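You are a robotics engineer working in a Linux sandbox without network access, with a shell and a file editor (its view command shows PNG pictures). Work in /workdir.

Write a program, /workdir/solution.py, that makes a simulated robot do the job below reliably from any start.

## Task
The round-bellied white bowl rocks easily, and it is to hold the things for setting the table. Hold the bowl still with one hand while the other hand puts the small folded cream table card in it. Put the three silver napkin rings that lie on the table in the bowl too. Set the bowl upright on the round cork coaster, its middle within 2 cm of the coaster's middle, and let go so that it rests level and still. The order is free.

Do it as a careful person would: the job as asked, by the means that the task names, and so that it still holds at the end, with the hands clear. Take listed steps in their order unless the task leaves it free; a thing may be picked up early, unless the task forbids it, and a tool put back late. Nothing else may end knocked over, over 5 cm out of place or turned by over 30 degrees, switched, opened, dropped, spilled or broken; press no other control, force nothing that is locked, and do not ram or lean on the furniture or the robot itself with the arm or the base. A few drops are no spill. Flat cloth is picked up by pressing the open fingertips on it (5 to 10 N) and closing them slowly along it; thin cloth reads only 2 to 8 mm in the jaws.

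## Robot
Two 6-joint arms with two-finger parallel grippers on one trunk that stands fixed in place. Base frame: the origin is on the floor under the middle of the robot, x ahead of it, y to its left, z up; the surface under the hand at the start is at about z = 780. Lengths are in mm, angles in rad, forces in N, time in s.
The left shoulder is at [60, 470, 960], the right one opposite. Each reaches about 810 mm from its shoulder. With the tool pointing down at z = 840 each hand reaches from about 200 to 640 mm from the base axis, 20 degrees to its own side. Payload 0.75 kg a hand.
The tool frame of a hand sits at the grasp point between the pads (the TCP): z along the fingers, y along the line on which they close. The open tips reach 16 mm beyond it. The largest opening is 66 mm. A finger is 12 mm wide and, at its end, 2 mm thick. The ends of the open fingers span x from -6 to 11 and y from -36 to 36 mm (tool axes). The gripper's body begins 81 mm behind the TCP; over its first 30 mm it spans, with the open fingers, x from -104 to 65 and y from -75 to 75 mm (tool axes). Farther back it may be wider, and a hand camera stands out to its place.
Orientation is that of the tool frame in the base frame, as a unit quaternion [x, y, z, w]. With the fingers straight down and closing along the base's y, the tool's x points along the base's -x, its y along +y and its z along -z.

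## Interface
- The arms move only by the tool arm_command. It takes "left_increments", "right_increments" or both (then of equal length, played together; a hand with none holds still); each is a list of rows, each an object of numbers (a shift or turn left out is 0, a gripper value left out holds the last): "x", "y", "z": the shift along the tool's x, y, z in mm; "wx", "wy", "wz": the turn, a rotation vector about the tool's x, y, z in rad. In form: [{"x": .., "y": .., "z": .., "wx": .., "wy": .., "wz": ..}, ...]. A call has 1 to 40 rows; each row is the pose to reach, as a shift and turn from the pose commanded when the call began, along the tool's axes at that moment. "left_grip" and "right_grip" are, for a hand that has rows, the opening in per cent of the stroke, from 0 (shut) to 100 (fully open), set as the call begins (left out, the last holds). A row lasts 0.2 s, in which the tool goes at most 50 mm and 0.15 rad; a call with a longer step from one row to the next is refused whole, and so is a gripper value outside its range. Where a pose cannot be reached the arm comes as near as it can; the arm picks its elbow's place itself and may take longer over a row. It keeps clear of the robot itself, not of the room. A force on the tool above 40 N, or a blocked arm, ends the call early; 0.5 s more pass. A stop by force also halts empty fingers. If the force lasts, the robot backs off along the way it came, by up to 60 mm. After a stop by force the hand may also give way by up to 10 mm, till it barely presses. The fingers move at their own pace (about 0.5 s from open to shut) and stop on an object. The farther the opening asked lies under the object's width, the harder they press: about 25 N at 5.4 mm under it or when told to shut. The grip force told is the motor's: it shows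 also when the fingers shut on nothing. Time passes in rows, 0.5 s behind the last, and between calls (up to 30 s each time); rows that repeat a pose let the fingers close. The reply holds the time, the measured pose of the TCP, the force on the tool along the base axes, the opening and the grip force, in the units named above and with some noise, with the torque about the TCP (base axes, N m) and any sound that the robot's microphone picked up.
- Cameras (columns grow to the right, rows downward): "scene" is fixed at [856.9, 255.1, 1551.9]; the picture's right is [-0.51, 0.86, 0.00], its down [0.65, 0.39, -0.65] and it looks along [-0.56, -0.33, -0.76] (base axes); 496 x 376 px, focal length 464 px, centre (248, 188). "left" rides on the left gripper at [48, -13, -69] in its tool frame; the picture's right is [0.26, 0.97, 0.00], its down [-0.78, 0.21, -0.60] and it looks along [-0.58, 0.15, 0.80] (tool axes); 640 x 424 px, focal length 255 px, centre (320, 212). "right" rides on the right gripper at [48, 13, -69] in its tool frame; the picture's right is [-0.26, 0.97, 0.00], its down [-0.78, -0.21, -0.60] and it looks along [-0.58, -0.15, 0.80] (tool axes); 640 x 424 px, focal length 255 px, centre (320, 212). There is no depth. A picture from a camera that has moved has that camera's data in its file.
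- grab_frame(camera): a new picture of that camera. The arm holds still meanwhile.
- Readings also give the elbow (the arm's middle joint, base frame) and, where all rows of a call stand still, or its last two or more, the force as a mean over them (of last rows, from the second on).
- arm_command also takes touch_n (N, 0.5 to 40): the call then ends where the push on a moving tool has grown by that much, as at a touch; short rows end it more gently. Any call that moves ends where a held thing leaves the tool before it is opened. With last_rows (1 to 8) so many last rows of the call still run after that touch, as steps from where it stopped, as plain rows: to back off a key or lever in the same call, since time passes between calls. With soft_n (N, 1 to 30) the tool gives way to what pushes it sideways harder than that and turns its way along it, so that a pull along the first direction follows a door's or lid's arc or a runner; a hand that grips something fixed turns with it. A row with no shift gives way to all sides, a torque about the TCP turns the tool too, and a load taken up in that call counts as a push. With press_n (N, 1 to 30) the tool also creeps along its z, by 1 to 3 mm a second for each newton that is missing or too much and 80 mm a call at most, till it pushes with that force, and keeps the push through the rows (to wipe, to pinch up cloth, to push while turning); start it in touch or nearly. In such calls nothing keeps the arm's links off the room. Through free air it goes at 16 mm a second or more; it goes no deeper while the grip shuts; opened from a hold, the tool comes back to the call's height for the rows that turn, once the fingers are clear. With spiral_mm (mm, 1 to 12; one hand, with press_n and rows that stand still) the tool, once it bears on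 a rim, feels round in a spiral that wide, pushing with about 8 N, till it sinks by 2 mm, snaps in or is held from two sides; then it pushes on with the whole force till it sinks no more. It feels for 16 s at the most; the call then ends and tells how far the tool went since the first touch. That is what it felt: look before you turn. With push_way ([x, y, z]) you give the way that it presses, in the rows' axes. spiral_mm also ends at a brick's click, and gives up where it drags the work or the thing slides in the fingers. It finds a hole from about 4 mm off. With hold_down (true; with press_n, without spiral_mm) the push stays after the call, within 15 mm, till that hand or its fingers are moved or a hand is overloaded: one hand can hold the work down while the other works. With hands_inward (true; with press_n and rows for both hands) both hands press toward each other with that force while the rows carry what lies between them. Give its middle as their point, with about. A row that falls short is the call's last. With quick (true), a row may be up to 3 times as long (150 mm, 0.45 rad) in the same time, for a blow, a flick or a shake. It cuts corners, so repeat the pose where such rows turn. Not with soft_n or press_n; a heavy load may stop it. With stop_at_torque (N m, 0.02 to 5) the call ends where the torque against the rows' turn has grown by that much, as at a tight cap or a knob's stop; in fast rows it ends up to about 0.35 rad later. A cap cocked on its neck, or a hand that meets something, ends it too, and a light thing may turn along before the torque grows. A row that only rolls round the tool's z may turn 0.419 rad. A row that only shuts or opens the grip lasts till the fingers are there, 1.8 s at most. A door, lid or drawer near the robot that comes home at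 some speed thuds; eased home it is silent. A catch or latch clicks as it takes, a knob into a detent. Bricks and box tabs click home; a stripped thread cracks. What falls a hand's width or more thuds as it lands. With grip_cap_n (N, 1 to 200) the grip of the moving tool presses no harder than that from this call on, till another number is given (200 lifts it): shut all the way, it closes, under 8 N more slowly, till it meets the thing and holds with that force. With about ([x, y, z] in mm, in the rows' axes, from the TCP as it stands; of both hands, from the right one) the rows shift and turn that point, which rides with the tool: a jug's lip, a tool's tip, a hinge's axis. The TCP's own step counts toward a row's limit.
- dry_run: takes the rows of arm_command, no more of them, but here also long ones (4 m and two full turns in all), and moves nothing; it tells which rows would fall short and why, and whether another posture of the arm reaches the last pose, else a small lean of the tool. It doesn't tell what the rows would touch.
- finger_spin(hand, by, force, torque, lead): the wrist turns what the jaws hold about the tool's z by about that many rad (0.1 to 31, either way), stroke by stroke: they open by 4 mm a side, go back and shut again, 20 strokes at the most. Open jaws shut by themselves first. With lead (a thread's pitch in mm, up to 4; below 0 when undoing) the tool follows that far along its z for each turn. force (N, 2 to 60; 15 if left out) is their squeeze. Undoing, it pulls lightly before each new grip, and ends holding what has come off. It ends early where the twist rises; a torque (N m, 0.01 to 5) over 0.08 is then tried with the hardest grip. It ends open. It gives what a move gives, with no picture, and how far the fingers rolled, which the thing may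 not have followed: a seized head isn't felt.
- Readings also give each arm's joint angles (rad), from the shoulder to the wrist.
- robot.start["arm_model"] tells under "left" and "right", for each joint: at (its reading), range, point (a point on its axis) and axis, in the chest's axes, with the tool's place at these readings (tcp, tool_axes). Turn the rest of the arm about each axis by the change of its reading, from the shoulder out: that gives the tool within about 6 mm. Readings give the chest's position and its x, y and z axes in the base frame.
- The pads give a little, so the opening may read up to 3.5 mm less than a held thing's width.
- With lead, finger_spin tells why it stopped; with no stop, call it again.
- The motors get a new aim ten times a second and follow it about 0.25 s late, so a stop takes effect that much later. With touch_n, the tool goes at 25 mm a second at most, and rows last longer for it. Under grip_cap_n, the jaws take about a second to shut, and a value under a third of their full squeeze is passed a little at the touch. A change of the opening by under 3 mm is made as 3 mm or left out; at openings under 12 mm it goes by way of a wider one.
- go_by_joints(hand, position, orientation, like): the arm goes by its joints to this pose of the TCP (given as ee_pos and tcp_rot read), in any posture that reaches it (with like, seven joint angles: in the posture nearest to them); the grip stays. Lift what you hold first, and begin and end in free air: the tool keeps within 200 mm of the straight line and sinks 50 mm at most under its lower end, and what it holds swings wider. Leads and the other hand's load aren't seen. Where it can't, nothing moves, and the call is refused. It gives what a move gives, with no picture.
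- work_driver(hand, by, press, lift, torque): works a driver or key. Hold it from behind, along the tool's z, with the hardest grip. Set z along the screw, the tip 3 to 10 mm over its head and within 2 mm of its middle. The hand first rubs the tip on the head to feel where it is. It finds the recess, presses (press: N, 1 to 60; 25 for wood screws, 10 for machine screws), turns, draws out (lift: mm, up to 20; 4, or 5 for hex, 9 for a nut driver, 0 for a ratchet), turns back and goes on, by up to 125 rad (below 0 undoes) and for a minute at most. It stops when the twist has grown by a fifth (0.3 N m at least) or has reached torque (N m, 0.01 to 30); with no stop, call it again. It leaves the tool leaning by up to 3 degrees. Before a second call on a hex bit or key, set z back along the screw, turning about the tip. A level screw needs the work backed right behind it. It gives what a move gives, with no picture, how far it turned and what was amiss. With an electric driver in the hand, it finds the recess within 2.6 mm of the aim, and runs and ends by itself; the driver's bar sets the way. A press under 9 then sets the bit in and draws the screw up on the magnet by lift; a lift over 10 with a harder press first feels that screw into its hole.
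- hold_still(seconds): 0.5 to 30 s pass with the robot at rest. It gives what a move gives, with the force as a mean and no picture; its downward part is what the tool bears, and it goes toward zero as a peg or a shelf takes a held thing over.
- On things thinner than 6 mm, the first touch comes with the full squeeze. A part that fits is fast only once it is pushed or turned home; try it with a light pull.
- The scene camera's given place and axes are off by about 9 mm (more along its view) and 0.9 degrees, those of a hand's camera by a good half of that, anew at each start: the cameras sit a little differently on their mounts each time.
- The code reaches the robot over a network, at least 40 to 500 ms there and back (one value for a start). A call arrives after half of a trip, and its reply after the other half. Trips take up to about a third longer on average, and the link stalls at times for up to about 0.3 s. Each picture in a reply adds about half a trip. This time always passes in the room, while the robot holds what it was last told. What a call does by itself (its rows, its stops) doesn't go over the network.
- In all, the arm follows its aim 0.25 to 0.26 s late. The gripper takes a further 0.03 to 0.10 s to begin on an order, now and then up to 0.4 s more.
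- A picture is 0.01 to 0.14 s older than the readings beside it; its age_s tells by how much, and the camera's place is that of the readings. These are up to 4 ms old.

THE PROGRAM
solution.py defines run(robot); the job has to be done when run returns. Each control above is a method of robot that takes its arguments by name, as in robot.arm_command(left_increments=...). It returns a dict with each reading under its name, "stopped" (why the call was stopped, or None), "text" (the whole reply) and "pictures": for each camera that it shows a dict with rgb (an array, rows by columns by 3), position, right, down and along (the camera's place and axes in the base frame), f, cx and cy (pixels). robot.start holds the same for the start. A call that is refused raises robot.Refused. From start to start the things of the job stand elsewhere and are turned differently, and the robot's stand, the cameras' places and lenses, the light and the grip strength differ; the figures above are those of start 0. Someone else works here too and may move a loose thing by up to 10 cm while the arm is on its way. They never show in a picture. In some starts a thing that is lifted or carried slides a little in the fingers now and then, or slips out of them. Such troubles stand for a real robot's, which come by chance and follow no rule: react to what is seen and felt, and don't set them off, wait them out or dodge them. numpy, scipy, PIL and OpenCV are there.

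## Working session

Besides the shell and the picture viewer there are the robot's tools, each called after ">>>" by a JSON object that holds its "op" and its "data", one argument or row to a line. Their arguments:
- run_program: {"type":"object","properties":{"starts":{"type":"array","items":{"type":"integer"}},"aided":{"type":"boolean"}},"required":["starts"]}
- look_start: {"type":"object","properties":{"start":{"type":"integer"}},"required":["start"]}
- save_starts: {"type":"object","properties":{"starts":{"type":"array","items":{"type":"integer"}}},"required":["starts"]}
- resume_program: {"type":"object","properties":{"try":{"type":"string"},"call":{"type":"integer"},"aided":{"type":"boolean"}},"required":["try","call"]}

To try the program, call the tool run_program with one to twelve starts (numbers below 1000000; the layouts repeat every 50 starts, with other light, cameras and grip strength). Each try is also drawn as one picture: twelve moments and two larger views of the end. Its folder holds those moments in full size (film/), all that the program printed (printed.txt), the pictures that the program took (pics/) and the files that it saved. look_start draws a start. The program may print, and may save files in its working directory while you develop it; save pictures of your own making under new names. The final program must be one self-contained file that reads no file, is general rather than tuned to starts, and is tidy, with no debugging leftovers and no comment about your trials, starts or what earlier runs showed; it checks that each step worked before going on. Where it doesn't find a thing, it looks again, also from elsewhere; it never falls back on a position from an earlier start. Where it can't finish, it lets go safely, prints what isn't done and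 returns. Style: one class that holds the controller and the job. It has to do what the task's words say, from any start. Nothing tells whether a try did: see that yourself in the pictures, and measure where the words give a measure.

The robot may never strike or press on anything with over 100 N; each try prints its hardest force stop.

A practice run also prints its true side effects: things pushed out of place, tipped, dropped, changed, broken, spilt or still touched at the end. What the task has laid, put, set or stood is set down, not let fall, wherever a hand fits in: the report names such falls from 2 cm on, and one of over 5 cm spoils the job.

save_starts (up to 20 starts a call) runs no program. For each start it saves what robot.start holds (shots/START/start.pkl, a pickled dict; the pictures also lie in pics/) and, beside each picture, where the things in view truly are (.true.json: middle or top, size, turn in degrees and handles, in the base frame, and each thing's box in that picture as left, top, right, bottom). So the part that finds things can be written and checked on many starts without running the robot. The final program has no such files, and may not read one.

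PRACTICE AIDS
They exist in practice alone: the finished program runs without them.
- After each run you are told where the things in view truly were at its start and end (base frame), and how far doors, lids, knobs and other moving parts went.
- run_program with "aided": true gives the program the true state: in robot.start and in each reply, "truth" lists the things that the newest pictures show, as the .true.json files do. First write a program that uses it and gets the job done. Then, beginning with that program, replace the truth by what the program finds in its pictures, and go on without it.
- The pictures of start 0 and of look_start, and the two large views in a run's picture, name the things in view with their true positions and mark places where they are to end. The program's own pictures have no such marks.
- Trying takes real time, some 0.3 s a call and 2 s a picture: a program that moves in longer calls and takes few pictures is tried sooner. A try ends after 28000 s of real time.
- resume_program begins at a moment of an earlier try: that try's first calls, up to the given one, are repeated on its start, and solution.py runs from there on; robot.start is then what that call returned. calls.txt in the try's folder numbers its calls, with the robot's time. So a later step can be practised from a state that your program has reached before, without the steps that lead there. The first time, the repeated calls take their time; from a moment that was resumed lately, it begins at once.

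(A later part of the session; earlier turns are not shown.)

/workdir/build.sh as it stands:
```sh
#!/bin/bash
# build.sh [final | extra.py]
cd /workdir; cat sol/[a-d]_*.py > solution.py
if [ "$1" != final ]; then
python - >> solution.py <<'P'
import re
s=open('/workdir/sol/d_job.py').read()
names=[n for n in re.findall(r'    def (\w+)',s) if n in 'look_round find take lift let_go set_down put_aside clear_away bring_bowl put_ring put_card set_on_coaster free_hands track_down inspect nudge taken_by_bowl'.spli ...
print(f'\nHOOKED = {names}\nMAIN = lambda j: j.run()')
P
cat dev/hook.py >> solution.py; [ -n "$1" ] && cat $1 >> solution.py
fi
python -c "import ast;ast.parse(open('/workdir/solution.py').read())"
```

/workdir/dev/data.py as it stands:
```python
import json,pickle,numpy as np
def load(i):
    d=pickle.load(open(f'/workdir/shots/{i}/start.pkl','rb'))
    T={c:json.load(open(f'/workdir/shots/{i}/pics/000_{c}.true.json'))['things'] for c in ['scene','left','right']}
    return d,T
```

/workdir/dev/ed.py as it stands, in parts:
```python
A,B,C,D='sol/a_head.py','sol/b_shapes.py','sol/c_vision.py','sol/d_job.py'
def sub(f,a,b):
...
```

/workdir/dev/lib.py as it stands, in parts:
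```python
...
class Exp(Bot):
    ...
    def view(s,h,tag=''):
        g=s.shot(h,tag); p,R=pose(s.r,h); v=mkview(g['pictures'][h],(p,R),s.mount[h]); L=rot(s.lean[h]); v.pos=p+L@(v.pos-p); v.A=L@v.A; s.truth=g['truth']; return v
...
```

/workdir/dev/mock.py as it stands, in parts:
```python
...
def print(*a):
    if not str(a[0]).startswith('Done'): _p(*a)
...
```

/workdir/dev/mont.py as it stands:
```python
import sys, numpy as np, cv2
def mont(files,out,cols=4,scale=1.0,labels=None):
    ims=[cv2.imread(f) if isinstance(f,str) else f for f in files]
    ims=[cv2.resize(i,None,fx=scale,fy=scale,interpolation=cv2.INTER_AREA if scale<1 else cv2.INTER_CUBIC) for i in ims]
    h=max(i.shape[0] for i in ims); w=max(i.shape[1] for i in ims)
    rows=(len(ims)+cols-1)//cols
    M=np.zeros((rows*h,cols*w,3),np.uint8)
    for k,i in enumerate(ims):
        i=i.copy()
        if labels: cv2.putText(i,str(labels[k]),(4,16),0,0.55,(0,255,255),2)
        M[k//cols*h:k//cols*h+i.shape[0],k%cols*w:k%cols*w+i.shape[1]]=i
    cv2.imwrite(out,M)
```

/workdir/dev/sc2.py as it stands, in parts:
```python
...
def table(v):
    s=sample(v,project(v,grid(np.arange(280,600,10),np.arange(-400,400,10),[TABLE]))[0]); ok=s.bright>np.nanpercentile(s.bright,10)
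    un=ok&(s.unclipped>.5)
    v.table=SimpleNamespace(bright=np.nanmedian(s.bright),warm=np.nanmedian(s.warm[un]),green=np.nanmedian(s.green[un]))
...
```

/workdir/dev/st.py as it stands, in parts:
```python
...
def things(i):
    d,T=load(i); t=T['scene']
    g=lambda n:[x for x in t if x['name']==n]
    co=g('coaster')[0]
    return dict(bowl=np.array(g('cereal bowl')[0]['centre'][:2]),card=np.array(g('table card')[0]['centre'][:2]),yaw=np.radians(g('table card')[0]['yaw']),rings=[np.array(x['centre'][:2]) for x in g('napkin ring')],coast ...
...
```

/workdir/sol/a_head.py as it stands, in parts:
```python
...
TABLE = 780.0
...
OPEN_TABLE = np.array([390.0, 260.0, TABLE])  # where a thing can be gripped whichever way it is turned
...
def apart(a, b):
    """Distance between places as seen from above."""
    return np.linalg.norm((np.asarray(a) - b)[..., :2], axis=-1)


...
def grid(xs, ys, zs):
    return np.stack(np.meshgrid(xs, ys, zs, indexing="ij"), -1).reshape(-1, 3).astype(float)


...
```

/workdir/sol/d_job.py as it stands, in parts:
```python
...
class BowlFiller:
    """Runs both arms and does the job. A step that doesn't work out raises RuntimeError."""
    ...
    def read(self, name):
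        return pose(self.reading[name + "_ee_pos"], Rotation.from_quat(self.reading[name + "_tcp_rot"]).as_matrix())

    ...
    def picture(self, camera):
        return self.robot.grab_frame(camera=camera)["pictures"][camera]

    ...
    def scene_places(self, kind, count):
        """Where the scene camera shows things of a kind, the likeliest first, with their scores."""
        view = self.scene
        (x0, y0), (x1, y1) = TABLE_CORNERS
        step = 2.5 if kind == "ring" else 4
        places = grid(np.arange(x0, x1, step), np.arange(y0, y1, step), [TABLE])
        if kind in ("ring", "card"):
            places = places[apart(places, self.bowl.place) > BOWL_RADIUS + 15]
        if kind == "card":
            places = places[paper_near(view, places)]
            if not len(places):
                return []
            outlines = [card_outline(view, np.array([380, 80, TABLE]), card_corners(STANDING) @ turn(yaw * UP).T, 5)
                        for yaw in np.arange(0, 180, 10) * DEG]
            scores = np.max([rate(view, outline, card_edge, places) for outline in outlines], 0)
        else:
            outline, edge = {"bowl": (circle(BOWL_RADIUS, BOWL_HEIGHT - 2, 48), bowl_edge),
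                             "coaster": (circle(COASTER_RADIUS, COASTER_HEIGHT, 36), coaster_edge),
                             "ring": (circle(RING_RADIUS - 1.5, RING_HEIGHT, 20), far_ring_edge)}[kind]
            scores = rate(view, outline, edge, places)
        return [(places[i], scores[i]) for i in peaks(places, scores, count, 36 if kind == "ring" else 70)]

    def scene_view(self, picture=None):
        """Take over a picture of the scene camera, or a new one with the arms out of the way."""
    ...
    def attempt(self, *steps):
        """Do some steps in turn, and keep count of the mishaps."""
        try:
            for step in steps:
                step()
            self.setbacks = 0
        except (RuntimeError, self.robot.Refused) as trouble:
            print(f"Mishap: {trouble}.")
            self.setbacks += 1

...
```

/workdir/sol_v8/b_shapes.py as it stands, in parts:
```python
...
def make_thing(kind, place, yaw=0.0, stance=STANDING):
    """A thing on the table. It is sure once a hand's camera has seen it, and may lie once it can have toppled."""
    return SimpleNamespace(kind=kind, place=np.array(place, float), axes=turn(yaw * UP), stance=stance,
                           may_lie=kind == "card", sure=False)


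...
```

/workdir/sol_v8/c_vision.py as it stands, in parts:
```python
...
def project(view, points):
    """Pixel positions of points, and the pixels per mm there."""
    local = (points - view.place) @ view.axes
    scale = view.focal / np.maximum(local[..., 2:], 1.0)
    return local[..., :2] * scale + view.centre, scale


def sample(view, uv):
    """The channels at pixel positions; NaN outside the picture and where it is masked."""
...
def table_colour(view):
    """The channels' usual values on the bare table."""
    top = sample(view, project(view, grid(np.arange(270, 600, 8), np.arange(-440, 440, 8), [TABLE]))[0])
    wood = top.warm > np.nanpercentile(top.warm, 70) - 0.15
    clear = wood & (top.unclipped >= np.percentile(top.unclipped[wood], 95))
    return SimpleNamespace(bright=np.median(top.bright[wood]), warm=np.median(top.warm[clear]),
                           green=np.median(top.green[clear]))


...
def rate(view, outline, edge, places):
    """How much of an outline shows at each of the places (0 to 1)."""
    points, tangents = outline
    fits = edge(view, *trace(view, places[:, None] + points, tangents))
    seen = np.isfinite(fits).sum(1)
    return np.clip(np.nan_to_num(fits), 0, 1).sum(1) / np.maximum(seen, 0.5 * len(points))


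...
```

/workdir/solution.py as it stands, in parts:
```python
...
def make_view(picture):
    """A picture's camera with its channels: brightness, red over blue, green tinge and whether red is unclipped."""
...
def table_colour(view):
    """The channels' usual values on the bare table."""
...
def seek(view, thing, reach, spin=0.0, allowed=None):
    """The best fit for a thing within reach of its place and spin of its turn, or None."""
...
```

```bash
cd /workdir && ls; ls dev | head -100; ls shots | tr '\n' ' '; ls runs | tail -15; cat dev/mock.py
```

```text
build.sh
dev
log2.pkl
pics
runs
shots
sol
sol_hook
sol_v1
sol_v2
sol_v3
sol_v4
sol_v5
sol_v6
sol_v7
sol_v8
solution.py
start0
trace.txt
base.py
blank.py
crops.py
data.py
ed.py
exp.py
falls.sh
feat.py
fing.py
fingfit.pkl
fingfit.py
hook.py
inb.py
l2.py
lib.py
logs.py
m.png
m0.png
m1.png
m2.png
mk_res.py
mock.py
mont.py
rect.py
sc.py
sc2.py
sc3.py
sc4.py
show.py
slips.py
st.py
t1.py
t10.py
t11.py
t12.py
t13.py
t14.py
t15.py
t16.py
t17.py
t18.py
t19.py
t2.py
t20.py
t21.py
t22.py
t3.py
t30.py
t31.py
t32.py
t33.py
t34.py
t35.py
t4.py
t40.py
t41.py
t42.py
t43.py
t44.py
t5.py
t6.py
t7.py
t8.py
t9.py
tr.sh
v.py
v0.py
x.py
x1.py
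x_coaster.py
x_drop.py
x_drop2.py
x_grip.py
x_height.py
x_height2.py
x_leaf.py
x_lie.py
x_moved.py
x_nudge.py
x_peek.py
x_res.py
x_rim.py
x_ring.py
x_ring2.py
x_slip.py
0 1 10 11 12 13 14 15 16 17 18 19 2 20 21 22 23 24 25 26 27 28 29 3 30 31 32 33 34 35 36 37 38 39 4 5 50 51 52 53 54 55 56 57 58 59 6 60 61 62 63 64 65 66 67 68 69 7 70 71 72 73 74 75 76 77 78 79 8 80 81 82 83 84 85 86 87 88 89 9 065_start208
065_start213
065_start229
066_start224
066_start228
066_start230
066_start236
066_start238
066_start253
066_start258
066_start263
066_start265
066_start279
066_start283
066_start287
import glob,sys,time; sys.path.insert(0,'/workdir/dev')
exec(''.join(open(f).read() for f in sorted(glob.glob('/workdir/sol/[a-d]_*.py'))))
from st import things
from data import load
np.set_printoptions(precision=0,suppress=True,linewidth=200)
class Mock:
    class Refused(Exception): pass
    def __init__(s):
        s.p={'left':pose([268,110,1090],pointing_down(0.)),'right':pose([268,-110,1100],pointing_down(0.))}; s.o={'left':66,'right':66}; s.start=s.rd(); s.calls=0; s.rows=0; s.minroom=(99,''); s.maxs=0; s.minb=(9,'')
    def rd(s):
        r=dict(stopped=None,text='')
        for h,p in s.p.items(): r[h+'_ee_pos']=p[:3,3]; r[h+'_tcp_rot']=Rotation.from_matrix(p[:3,:3]).as_quat(); r[h+'_opening']=s.o[h]
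        return r
    def arm_command(s,**k):
        h='left' if 'left_increments' in k else 'right'; p0=s.p[h]; s.calls+=1; j=s.job; H=getattr(j,h); F=[]
        for r in k[h+'_increments']:
            p=p0@pose([r['x'],r['y'],r['z']],turn([r['wx'],r['wy'],r['wz']])); d=np.linalg.inv(s.p[h])@p
            assert np.linalg.norm(d[:3,3])<50 and np.linalg.norm(turn_of(d[:3,:3]))<.15; s.p[h]=p; s.rows+=1; F.append(p)
        F=np.array(F); s.maxs=max(s.maxs,j.stretch(H,F).max()); s.minb=min(s.minb,(round(float(j.bend(H,F).min()),2),j.op[:8]))
        if h+'_grip' in k: s.o[h]=k[h+'_grip']*.66 if k[h+'_grip'] else {'ring':44,'card':20,'bowl':10}[j.target.kind]
        but=[j.target]+[j.bowl]*(j.op in('put_ring','put_card'))+[j.coaster,j.bowl]*(j.op=='set_on_coaster')
        s.minroom=min(s.minroom,(round(j.room(H,F,s.o[h],but).min()),j.op))
        return s.rd()
shows_ring=shows_card=lambda *a:True
coaster_under=lambda v,b:on_table(b.place)
_p=print
def print(*a):
    if not str(a[0]).startswith('Done'): _p(*a)
class J(BowlFiller):
    target=None; op=''
    def calibrate(s,h): return True
    def survey(s):
        t=s.t; m=lambda k,p,y=0.:make_thing(k,[*p,780],y)
        s.bowl=m('bowl',t['bowl']); s.coaster=m('coaster',t['coaster']); s.card=m('card',t['card'],t['yaw']); s.loose=[m('ring',r) for r in t['rings']]+[s.card]
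        for x in s.obstacles(): x.sure=True
    def sight(s,*a,**k): return True
    def hand_view(s,h): __import__("sys").stdout.write("LOOK ")
    def spot(s,*a,**k): return None
    def take(s,t):
        s.target=t; h,g,c=s.best_grip(t); s.ops.append(f'{t.kind[0]}{h.name[0].upper()}{c:.0f}'); return super().take(t)
for n in('clear_away','bring_bowl','put_ring','put_card','set_on_coaster','put_aside','inspect'):
    def w(n=n):
        f=getattr(BowlFiller,n)
        def g(s,*a):
            s.op=n
            if n=='put_aside': s.ops[-1]+='>'
            if n=='inspect': s.target=None
            return f(s,*a)
        setattr(J,n,g)
    w()
if __name__=='__main__':
  for i in eval(sys.argv[1]):
    r=Mock(); j=J(r); r.job=j; j.t=things(i); j.ops=[]; t0=time.time(); j.run()
    print(i,j.station[:2],' '.join(j.ops),'|',r.calls,r.minroom[0],r.minroom[1][:8],round(r.maxs),*r.minb)
```

```bash
cd /workdir && cat dev/data.py dev/st.py; ls runs/066_start228 runs/066_start228/pics | head -30; cat runs/066_start228/pics/000_scene.json | head -c 600; cat dev/sc4.py
```

```text
import json,pickle,numpy as np
def load(i):
    d=pickle.load(open(f'/workdir/shots/{i}/start.pkl','rb'))
    T={c:json.load(open(f'/workdir/shots/{i}/pics/000_{c}.true.json'))['things'] for c in ['scene','left','right']}
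    return d,T
import sys; sys.path.insert(0,'/workdir/dev')
from data import load
import numpy as np,cv2
from mont import mont
def things(i):
    d,T=load(i); t=T['scene']
    g=lambda n:[x for x in t if x['name']==n]
    co=g('coaster')[0]
    return dict(bowl=np.array(g('cereal bowl')[0]['centre'][:2]),card=np.array(g('table card')[0]['centre'][:2]),yaw=np.radians(g('table card')[0]['yaw']),rings=[np.array(x['centre'][:2]) for x in g('napkin ring')],coaster=np.array(co.get('top',co.get('centre'))[:2]))
if __name__=='__main__':
    L=np.array([60,470]);R=np.array([60,-470]); out=[]
    G=np.stack(np.meshgrid(np.arange(315,500,5),np.arange(-250,150,5)),-1).reshape(-1,2)
    for i in range(40):
        t=things(i); u=np.array([np.cos(t['yaw']),np.sin(t['yaw'])]); d=t['card']-L
        ok=np.ones(len(G),bool)
        for r in t['rings']: ok&=np.linalg.norm(G-r,axis=1)>125
        q=G-t['card']; ok&=np.hypot(np.maximum(abs(q@u)-45,0),np.maximum(abs(q@[-u[1],u[0]])-23,0))>100
        c=np.maximum(np.linalg.norm(G-L,axis=1),np.linalg.norm(G-R,axis=1)-30)+1e4*~ok; s=G[c.argmin()]
        out.append(f"{i}: card d{np.linalg.norm(d):.0f} a{np.degrees(np.arccos(abs(d@u)/np.linalg.norm(d))):.0f} spot {s} L{np.linalg.norm(s-L):.0f} rings "+' '.join(f"{min(np.linalg.norm(r-L),np.linalg.norm(r-R)):.0f}" for r in t['rings']))
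    for a,b in zip(out[:20],out[20:]): print(a.ljust(62),b)
    ims=[]
    for i in (0,5,9,17):
        d,T=load(i); p=d['pictures']['scene']; im=cv2.convertScaleAbs(p['rgb'][:,:,::-1],alpha=1.8); A=np.array([p['right'],p['down'],p['along']])
        for x,z,col in((185,890,(0,255,0)),(150,850,(0,0,255)),(185,850,(255,0,0))):
            P=(np.array([[-150,-560,z],[x,-560,z],[x,560,z]])-p['position'])@A.T; uv=P[:,:2]/P[:,2:]*p['f']+[p['cx'],p['cy']]
            cv2.polylines(im,[uv.astype(np.int32)],False,col,1)
        ims.append(im); print(p['position'])
    mont(ims,'dev/m.png',2,1.3)
runs/066_start228:
calls.txt
film
film.png
pics
printed.txt
solution.py

runs/066_start228/pics:
000_left.json
000_left.png
000_right.json
000_right.png
000_scene.json
000_scene.png
001_left.json
001_left.png
002_right.json
002_right.png
006_right.json
006_right.png
008_right.json
008_right.png
012_left.json
012_left.png
016_right.json
016_right.png
{"position": [717.4, 654.9, 1412.5], "right": [-0.8194, 0.5733, 0.0], "down": [0.3573, 0.5107, -0.782], "along": [-0.4483, -0.6407, -0.6233], "f": 412.0, "cx": 248.0, "cy": 188.0, "age_s": 0.132}exec(open('/workdir/dev/sc2.py').read().split("if __name__")[0])
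def seek_card(v,G,yaws):
    best=np.zeros(len(G)); by=np.zeros(len(G))
    for y in yaws:
        s=rate(v,card_outline(v,G.mean(0),card_corners()@turn(y*UP).T,5),card_edge,G); by[s>best]=y; best=np.maximum(best,s)
    return best,by
res=[];t0=time.time(); ims=[]
for i in STARTS:
    d,T=load(i); t=things(i); v=make_view(d['pictures']['scene']); table(v)
    G=grid(np.arange(220,660,4),np.arange(-520,220,4),[TABLE]); b=G[rate(v,circle(75,66,48),bowl_edge,G).argmax()]
    G=grid(np.arange(200,600,3.5),np.arange(-200,370,3.5),[TABLE]); G=G[apart(G,b)>90]
    G=G[like_paper(v,sample(v,project(v,G[:,None]+[[0,0,45],[0,0,35],[0,0,50]])[0])).any(1)]
    s,y=seek_card(v,G,np.arange(0,180,10)*DEG); pk=peaks(G,s,3,70)
    m=[(c,q) for c,q in pk if apart(c[:2],t['card'])<55]; bad=max([0]+[q for c,q in pk if apart(c[:2],t['card'])>=55])
    ye=abs(wrap(2*(y[np.where(apart(G,m[0][0])==0)[0][0]]-t['yaw']))/2/DEG) if m else 99
    res.append((i,m[0][1] if m else 0,bad,ye,len(G)))
r=np.array(res); print('true pct',np.percentile(r[:,1],[0,5,50]).round(2),'false',np.percentile(r[:,2],[50,95,100]).round(2),'yaw err',np.percentile(r[:,3],[50,90,100]).round(0),'tight',[(int(a),round(b,2),round(c,2),round(y)) for a,b,c,y,_ in r.tolist() if b<c+.1 or y>15],r[:,4].mean(),(time.time()-t0)/80)
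```

```bash
cd /workdir && cat > dev/t50.py <<'E'
import glob,sys,json,re,time; sys.path.insert(0,'/workdir/dev')
exec(''.join(open(f).read() for f in sorted(glob.glob('/workdir/sol/[a-d]_*.py'))))
from st import things
from data import load
from multiprocessing import Pool
import os
def pic(path):
    j=json.load(open(path[:-4]+'.json')); j['rgb']=cv2.imread(path)[:,:,::-1].copy(); return j
def sources():
    S={}
    for d in glob.glob('/workdir/shots/*'): S[int(d.split('/')[-1])]=d+'/pics/000_scene.png'
    for d in sorted(glob.glob('/workdir/runs/*_start*')):
        n=int(d.split('start')[-1]); p=d+'/pics/000_scene.png'
        if n not in S and os.path.exists(p) and n>=100 and 'resum' not in open(d+'/calls.txt').read()[:300]: S[n]=p
    return S
def one(a):
    n,p=a; t=things(n%50); j=BowlFiller.__new__(BowlFiller); j.scene_view(pic(p))
    b=j.scene_places('bowl',2); j.bowl=make_thing('bowl',b[0][0])
    return n,t,b,j.scene_places('coaster',2),j.scene_places('card',3),j.scene_places('ring',8)
if __name__=='__main__':
    S=sources(); R=Pool(8).map(one,sorted(S.items())); import pickle; pickle.dump(R,open('/workdir/dev/t50.pkl','wb'))
    print(len(R))
    for n,t,b,co,ca,ri in R:
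        o=[]
        for k,L in(('bowl',b),('coaster',co),('card',ca)):
            if not L or apart(L[0][0][:2],t[k])>70: o.append(f"{k} WRONG {[(p[:2].round().tolist(),round(float(s),2)) for p,s in L]} true {t[k].round()}")
        ok=[min(apart(p[:2],r) for r in t['rings'])<60 for p,s in ri]
        if not all(ok[:3]): o.append('rings '+' '.join(f"{'T' if k else 'f'}({p[0]:.0f},{p[1]:.0f}){s:.2f}" for k,(p,s) in zip(ok,ri[:6])))
        if o: print(n,*o)
E
nproc; time python dev/t50.py
```

```text
2
185
2 card WRONG [([225.0, -284.0], 0.68), ([297.0, 120.0], 0.66), ([225.0, -444.0], 0.65)] true [281. 140.]
3 card WRONG [([617.0, 352.0], 0.72), ([465.0, 100.0], 0.53), ([681.0, -312.0], 0.5)] true [459.  96.]
7 card WRONG [([697.0, -352.0], 0.5), ([269.0, 40.0], 0.49), ([213.0, -24.0], 0.43)] true [288.  31.]
17 card WRONG [([213.0, 0.0], 0.7), ([217.0, -220.0], 0.65), ([213.0, 72.0], 0.59)] true [324.  93.]
37 card WRONG [([601.0, 476.0], 0.64), ([225.0, 4.0], 0.57), ([693.0, -96.0], 0.57)] true [256.  14.]
67 card WRONG [([673.0, -120.0], 0.65), ([309.0, 108.0], 0.64), ([653.0, -52.0], 0.51)] true [324.  93.]
76 rings T(572,70)0.81 T(522,238)0.76 f(462,382)0.68 f(375,102)0.55 T(528,198)0.37 f(268,-290)0.34
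109 card WRONG [([213.0, 460.0], 0.7), ([309.0, 12.0], 0.64), ([217.0, -400.0], 0.6)] true [300.   4.]
136 card WRONG [([665.0, -252.0], 0.59), ([285.0, -12.0], 0.58), ([669.0, -172.0], 0.54)] true [286.   5.]
160 rings T(568,122)0.84 f(562,-568)0.83 T(282,350)0.82 T(288,220)0.69 f(500,195)0.52 T(252,200)0.47
179 card WRONG [([673.0, -212.0], 0.8), ([333.0, -56.0], 0.76), ([669.0, -132.0], 0.7)] true [330. -54.]
228 rings T(615,230)0.96 T(610,115)0.86 f(698,-542)0.71 f(602,-548)0.71 T(298,292)0.59 f(695,-580)0.59
229 card WRONG [([205.0, 44.0], 0.63), ([329.0, -56.0], 0.61), ([205.0, -432.0], 0.6)] true [330. -54.]
real	2m3.094s
user	3m32.975s
sys	0m25.539s
```

```bash
cd /workdir && python - <<'E'
def sub(f,a,b):
    s=open(f).read(); assert s.count(a)==1,(f,a,s.count(a)); open(f,'w').write(s.replace(a,b))
sub('sol/c_vision.py','''    """The channels' usual values on the bare table."""
    top = sample(view, project(view, grid(np.arange(270, 600, 8), np.arange(-440, 440, 8), [TABLE]))[0])
''','''    """The channels' usual values on the middle of the table or, if that is out of view, all over the picture."""
    top = sample(view, project(view, grid(np.arange(270, 600, 8), np.arange(-440, 440, 8), [TABLE]))[0])
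    if np.isfinite(top.warm).sum() < 100:
        top = sample(view, grid(*(np.arange(0, 2 * half, 8) for half in view.centre), [0])[:, :2])
''')
sub('sol/d_job.py','''            scores = rate(view, outline, edge, places)
        return [(places[i]''','''            scores = rate(view, outline, edge, places)
        if kind in ("ring", "card"):  # the clutter at the table's far edges can look like these
            scores = scores * np.clip(1.3 - apart(places, OPEN_TABLE) / 1000, 0, 1)
        return [(places[i]''')
sub('sol/d_job.py','except (RuntimeError, self.robot.Refused) as trouble:','except (RuntimeError, ValueError, IndexError, self.robot.Refused) as trouble:')
E
sed -i 's/r\[h+._opening.\]=s.o\[h\]/r[h+"_opening"]=s.o[h]; r[h+"_contact_force"]=[0,0,0]/' dev/mock.py
./build.sh && time python dev/t50.py
```

```text
185
3 card WRONG [([617.0, 352.0], 0.72), ([465.0, 100.0], 0.53), ([229.0, -4.0], 0.41)] true [459.  96.]
17 card WRONG [([213.0, 0.0], 0.69), ([213.0, 72.0], 0.59), ([213.0, 148.0], 0.57)] true [324.  93.]
37 card WRONG [([601.0, 476.0], 0.63), ([225.0, 4.0], 0.57), ([693.0, -96.0], 0.47)] true [256.  14.]
76 rings T(572,70)0.81 T(522,238)0.76 f(462,382)0.68 f(375,102)0.55 T(528,198)0.37 T(578,32)0.33
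109 card WRONG [([213.0, 460.0], 0.7), ([309.0, 12.0], 0.64), ([217.0, 96.0], 0.47)] true [300.   4.]
229 card WRONG [([205.0, 44.0], 0.63), ([329.0, -52.0], 0.6), ([205.0, 340.0], 0.45)] true [330. -54.]
real	2m0.761s
user	3m28.790s
sys	0m25.088s
```

```bash
cd /workdir && cat > dev/t51.py <<'E'
exec(open('/workdir/dev/t50.py').read().split("if __name__")[0])
for n in ('008_right','016_right'):
    v=make_view(pic(f'/workdir/runs/066_start228/pics/{n}.png')); v.table=table_colour(v); print(n,v.table)
    for pl in ([697,-542,780],[602,-547,780]):
        f=seek(v,make_thing('ring',pl),135); print(f and (f.place.round(),round(f.quality,2),round(f.seen,2)))
E
python dev/t51.py; ./build.sh final; md5sum solution.py; awk 'length>120' solution.py | wc -l
```

```text
008_right namespace(bright=np.float32(4.8182354), warm=np.float32(0.3547445), green=np.float32(-0.036136884))
(array([ 749., -623.,  794.]), np.float64(0.23), np.float64(1.0))
(array([ 721., -588.,  793.]), np.float64(0.24), np.float64(1.0))
016_right namespace(bright=np.float32(4.7660713), warm=np.float32(0.3333813), green=np.float32(-0.037866876))
(array([ 741., -635.,  786.]), np.float64(0.21), np.float64(1.0))
(array([ 729., -593.,  789.]), np.float64(0.13), np.float64(1.0))
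da86dd7c5a3b844a94937283fb6c5121  solution.py
0
```

>>> {"op": "run_program", "data": {
  "starts": [228,76,217,237,303,310]
}}

```text
start 228: the program ran to its end; ended at 364 s after 219 calls; force stops 0; side effects: none; picture: runs/067_start228/film.png
truly, at the start (base frame, mm): cereal bowl middle [535.0, -47.0, 814.0], turned -33.0 degrees; table card middle [393.0, 214.0, 808.0], turned 132.0 degrees; bowl top [535.0, -47.0, 788.0], turned -33.0 degrees; napkin ring middle [622.0, 113.0, 794.0], turned 86.0 degrees; napkin ring middle [302.0, 298.0, 794.0], turned 84.0 degrees; napkin ring middle [626.0, 232.0, 794.0], turned 79.0 degrees; coaster top [525.0, -283.0, 786.0], turned 17.0 degrees; coaster middle [525.0, -283.0, 783.0], turned 17.0 degrees; medium white pumpkin middle [695.0, 465.0, 833.0], turned -172.0 degrees
truly, at the end (base frame, mm): cereal bowl middle [529.0, -284.0, 820.0], turned -52.0 degrees; table card middle [525.0, -277.0, 846.0], turned 75.0 degrees; bowl top [529.0, -284.0, 794.0], turned -52.0 degrees; napkin ring middle [562.0, -273.0, 828.0], turned -53.0 degrees; napkin ring middle [518.0, -279.0, 808.0], turned 85.0 degrees; napkin ring middle [541.0, -318.0, 827.0], turned -43.0 degrees; coaster top [525.0, -283.0, 786.0], turned 17.0 degrees; coaster middle [525.0, -283.0, 783.0], turned 17.0 degrees; lighter gas slider middle [639.0, -621.0, 802.0], slid to 0.0 (shut 0.0, open 12.0)
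truly, parts that move: lighter gas slider slides from 0 (shut) to 12 (open) mm: 0 at the start, 0 to 0 on the way, 0 at the end
Mishap: the card slipped out of the left hand.
Done: the filled bowl stands on the coaster.

start 76: the program ran to its end; ended at 308 s after 176 calls; force stops 0; side effects: none; picture: runs/067_start76/film.png
truly, at the start (base frame, mm): cereal bowl middle [406.0, -122.0, 814.0], turned 174.0 degrees; table card middle [346.0, 94.0, 808.0], turned 140.0 degrees; bowl top [406.0, -122.0, 788.0], turned 174.0 degrees; napkin ring middle [577.0, 24.0, 794.0], turned -48.0 degrees; napkin ring middle [530.0, 182.0, 794.0], turned -88.0 degrees; napkin ring middle [478.0, 315.0, 794.0], turned 46.0 degrees; coaster top [390.0, -345.0, 786.0], turned -100.0 degrees; coaster middle [390.0, -345.0, 783.0], turned -100.0 degrees
truly, at the end (base frame, mm): cereal bowl middle [391.0, -347.0, 820.0], turned 158.0 degrees; table card middle [380.0, -352.0, 845.0], turned 111.0 degrees; bowl top [391.0, -347.0, 794.0], turned 158.0 degrees; napkin ring middle [410.0, -317.0, 828.0], turned -120.0 degrees; napkin ring middle [422.0, -365.0, 826.0], turned -74.0 degrees; napkin ring middle [378.0, -349.0, 808.0], turned 84.0 degrees; coaster top [390.0, -345.0, 786.0], turned -100.0 degrees; coaster middle [390.0, -345.0, 783.0], turned -100.0 degrees; medium white pumpkin middle [695.0, 415.0, 833.0], turned -172.0 degrees
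Mishap: the card slipped out of the left hand.
Mishap: the card is not where it was.
Done: the filled bowl stands on the coaster.

start 217: the program ran to its end; ended at 208 s after 138 calls; force stops 0; side effects: none; picture: runs/067_start217/film.png
truly, at the start (base frame, mm): cereal bowl middle [431.0, -93.0, 814.0], turned -146.0 degrees; table card middle [324.0, 93.0, 808.0], turned 155.0 degrees; bowl top [431.0, -93.0, 788.0], turned -146.0 degrees; napkin ring middle [491.0, 100.0, 794.0], turned 55.0 degrees; napkin ring middle [300.0, 205.0, 794.0], turned 5.0 degrees; napkin ring middle [483.0, 207.0, 794.0], turned 69.0 degrees; coaster top [405.0, -415.0, 786.0], turned -105.0 degrees; coaster middle [405.0, -415.0, 783.0], turned -105.0 degrees
truly, at the end (base frame, mm): cereal bowl middle [404.0, -414.0, 820.0], turned -173.0 degrees; table card middle [398.0, -407.0, 849.0], turned 109.0 degrees; bowl top [404.0, -414.0, 794.0], turned -173.0 degrees; napkin ring middle [413.0, -389.0, 821.0], turned -26.0 degrees; napkin ring middle [433.0, -433.0, 826.0], turned 28.0 degrees; napkin ring middle [392.0, -415.0, 808.0], turned 116.0 degrees; coaster top [405.0, -415.0, 786.0], turned -105.0 degrees; coaster middle [405.0, -415.0, 783.0], turned -105.0 degrees
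Done: the filled bowl stands on the coaster.

start 237: the program ran to its end; ended at 320 s after 168 calls; force stops 0; side effects: none; picture: runs/067_start237/film.png
truly, at the start (base frame, mm): cereal bowl middle [465.0, -95.0, 814.0], turned 132.0 degrees; table card middle [256.0, 14.0, 808.0], turned -95.0 degrees; bowl top [465.0, -95.0, 788.0], turned 132.0 degrees; napkin ring middle [550.0, 133.0, 794.0], turned 177.0 degrees; napkin ring middle [364.0, 54.0, 794.0], turned 30.0 degrees; napkin ring middle [452.0, 168.0, 794.0], turned -69.0 degrees; coaster top [524.0, -342.0, 786.0], turned -25.0 degrees; coaster middle [524.0, -342.0, 783.0], turned -25.0 degrees; thin coverless book middle [743.0, -139.0, 865.0], turned 0.0 degrees; glue-stained coverless book middle [741.0, -110.0, 860.0], turned 0.0 degrees; brown carved bookend middle [746.0, -273.0, 878.0], turned 0.0 degrees; tall coverless book middle [743.0, -78.0, 864.0], turned 0.0 degrees; dark carved bookend middle [739.0, 124.0, 878.0], turned -180.0 degrees
truly, at the end (base frame, mm): cereal bowl middle [524.0, -347.0, 820.0], turned 105.0 degrees; table card middle [512.0, -343.0, 845.0], turned -112.0 degrees; bowl top [524.0, -347.0, 794.0], turned 105.0 degrees; napkin ring middle [556.0, -332.0, 827.0], turned 56.0 degrees; napkin ring middle [540.0, -379.0, 826.0], turned 73.0 degrees; napkin ring middle [513.0, -342.0, 808.0], turned -38.0 degrees; coaster top [524.0, -342.0, 786.0], turned -25.0 degrees; coaster middle [524.0, -342.0, 783.0], turned -25.0 degrees; medium white pumpkin middle [645.0, 415.0, 833.0], turned -172.0 degrees; shed antler middle [591.0, 712.0, 861.0], turned 84.0 degrees
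truly, parts that move: lighter gas slider slides from 0 (shut) to 12 (open) mm: 0 at the start, 0 to 0 on the way, 0 at the end; lighter trigger slides from 0 (shut) to 9 (open) mm: -0 at the start, -0 to -0 on the way, -0 at the end
Mishap: the card slipped out of the left hand.
Mishap: the bowl slipped out of the right hand.
Done: the filled bowl stands on the coaster.

start 303: the program ran to its end; ended at 280 s after 162 calls; force stops 0; side effects: none; picture: runs/067_start303/film.png
truly, at the start (base frame, mm): cereal bowl middle [486.0, -186.0, 814.0], turned -152.0 degrees; table card middle [459.0, 96.0, 808.0], turned -175.0 degrees; bowl top [486.0, -186.0, 788.0], turned -152.0 degrees; napkin ring middle [468.0, -9.0, 794.0], turned -174.0 degrees; napkin ring middle [414.0, 189.0, 794.0], turned -52.0 degrees; napkin ring middle [556.0, 191.0, 794.0], turned -167.0 degrees; coaster top [481.0, -371.0, 786.0], turned 84.0 degrees; coaster middle [481.0, -371.0, 783.0], turned 84.0 degrees
truly, at the end (base frame, mm): cereal bowl middle [482.0, -371.0, 820.0], turned -160.0 degrees; table card middle [469.0, -374.0, 846.0], turned 99.0 degrees; bowl top [482.0, -371.0, 794.0], turned -160.0 degrees; napkin ring middle [470.0, -371.0, 808.0], turned 142.0 degrees; napkin ring middle [508.0, -395.0, 828.0], turned -40.0 degrees; napkin ring middle [505.0, -346.0, 828.0], turned 84.0 degrees; coaster top [481.0, -371.0, 786.0], turned 84.0 degrees; coaster middle [481.0, -371.0, 783.0], turned 84.0 degrees
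truly, parts that move: lighter gas slider slides from 0 (shut) to 12 (open) mm: 0 at the start, 0 to 0 on the way, 0 at the end
Mishap: the left hand missed the ring.
Done: the filled bowl stands on the coaster.

start 310: the program ran to its end; ended at 210 s after 123 calls; force stops 0; side effects: none; picture: runs/067_start310/film.png
truly, at the start (base frame, mm): cereal bowl middle [505.0, -23.0, 814.0], turned -96.0 degrees; table card middle [451.0, 169.0, 808.0], turned 27.0 degrees; bowl top [505.0, -23.0, 788.0], turned -96.0 degrees; napkin ring middle [571.0, 121.0, 794.0], turned -130.0 degrees; napkin ring middle [275.0, 352.0, 794.0], turned -42.0 degrees; napkin ring middle [280.0, 219.0, 794.0], turned 89.0 degrees; coaster top [502.0, -321.0, 786.0], turned 83.0 degrees; dark carved bookend middle [739.0, 174.0, 878.0], turned -180.0 degrees; medium white pumpkin middle [645.0, 465.0, 833.0], turned -172.0 degrees
truly, at the end (base frame, mm): cereal bowl middle [506.0, -320.0, 820.0], turned -97.0 degrees; table card middle [493.0, -317.0, 845.0], turned -97.0 degrees; bowl top [506.0, -320.0, 794.0], turned -97.0 degrees; napkin ring middle [533.0, -295.0, 829.0], turned 78.0 degrees; napkin ring middle [529.0, -345.0, 826.0], turned 57.0 degrees; napkin ring middle [494.0, -317.0, 808.0], turned -119.0 degrees; coaster top [503.0, -319.0, 786.0], turned 83.0 degrees; coaster middle [503.0, -319.0, 783.0], turned 83.0 degrees; medium white pumpkin middle [645.0, 465.0, 833.0], turned -172.0 degrees; lighter gas slider middle [589.0, -621.0, 802.0], slid to 0.0 (shut 0.0, open 12.0); green candle lighter middle [675.0, -627.0, 790.0], turned 0.0 degrees
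truly, parts that move: lighter gas slider slides from 0 (shut) to 12 (open) mm: 0 at the start, 0 to 0 on the way, 0 at the end; lighter trigger slides from 0 (shut) to 9 (open) mm: -0 at the start, -0 to -0 on the way, -0 at the end
Done: the filled bowl stands on the coaster.
```

```bash
cd /workdir && cp -r sol sol_v9
```

```text
(no output)
```

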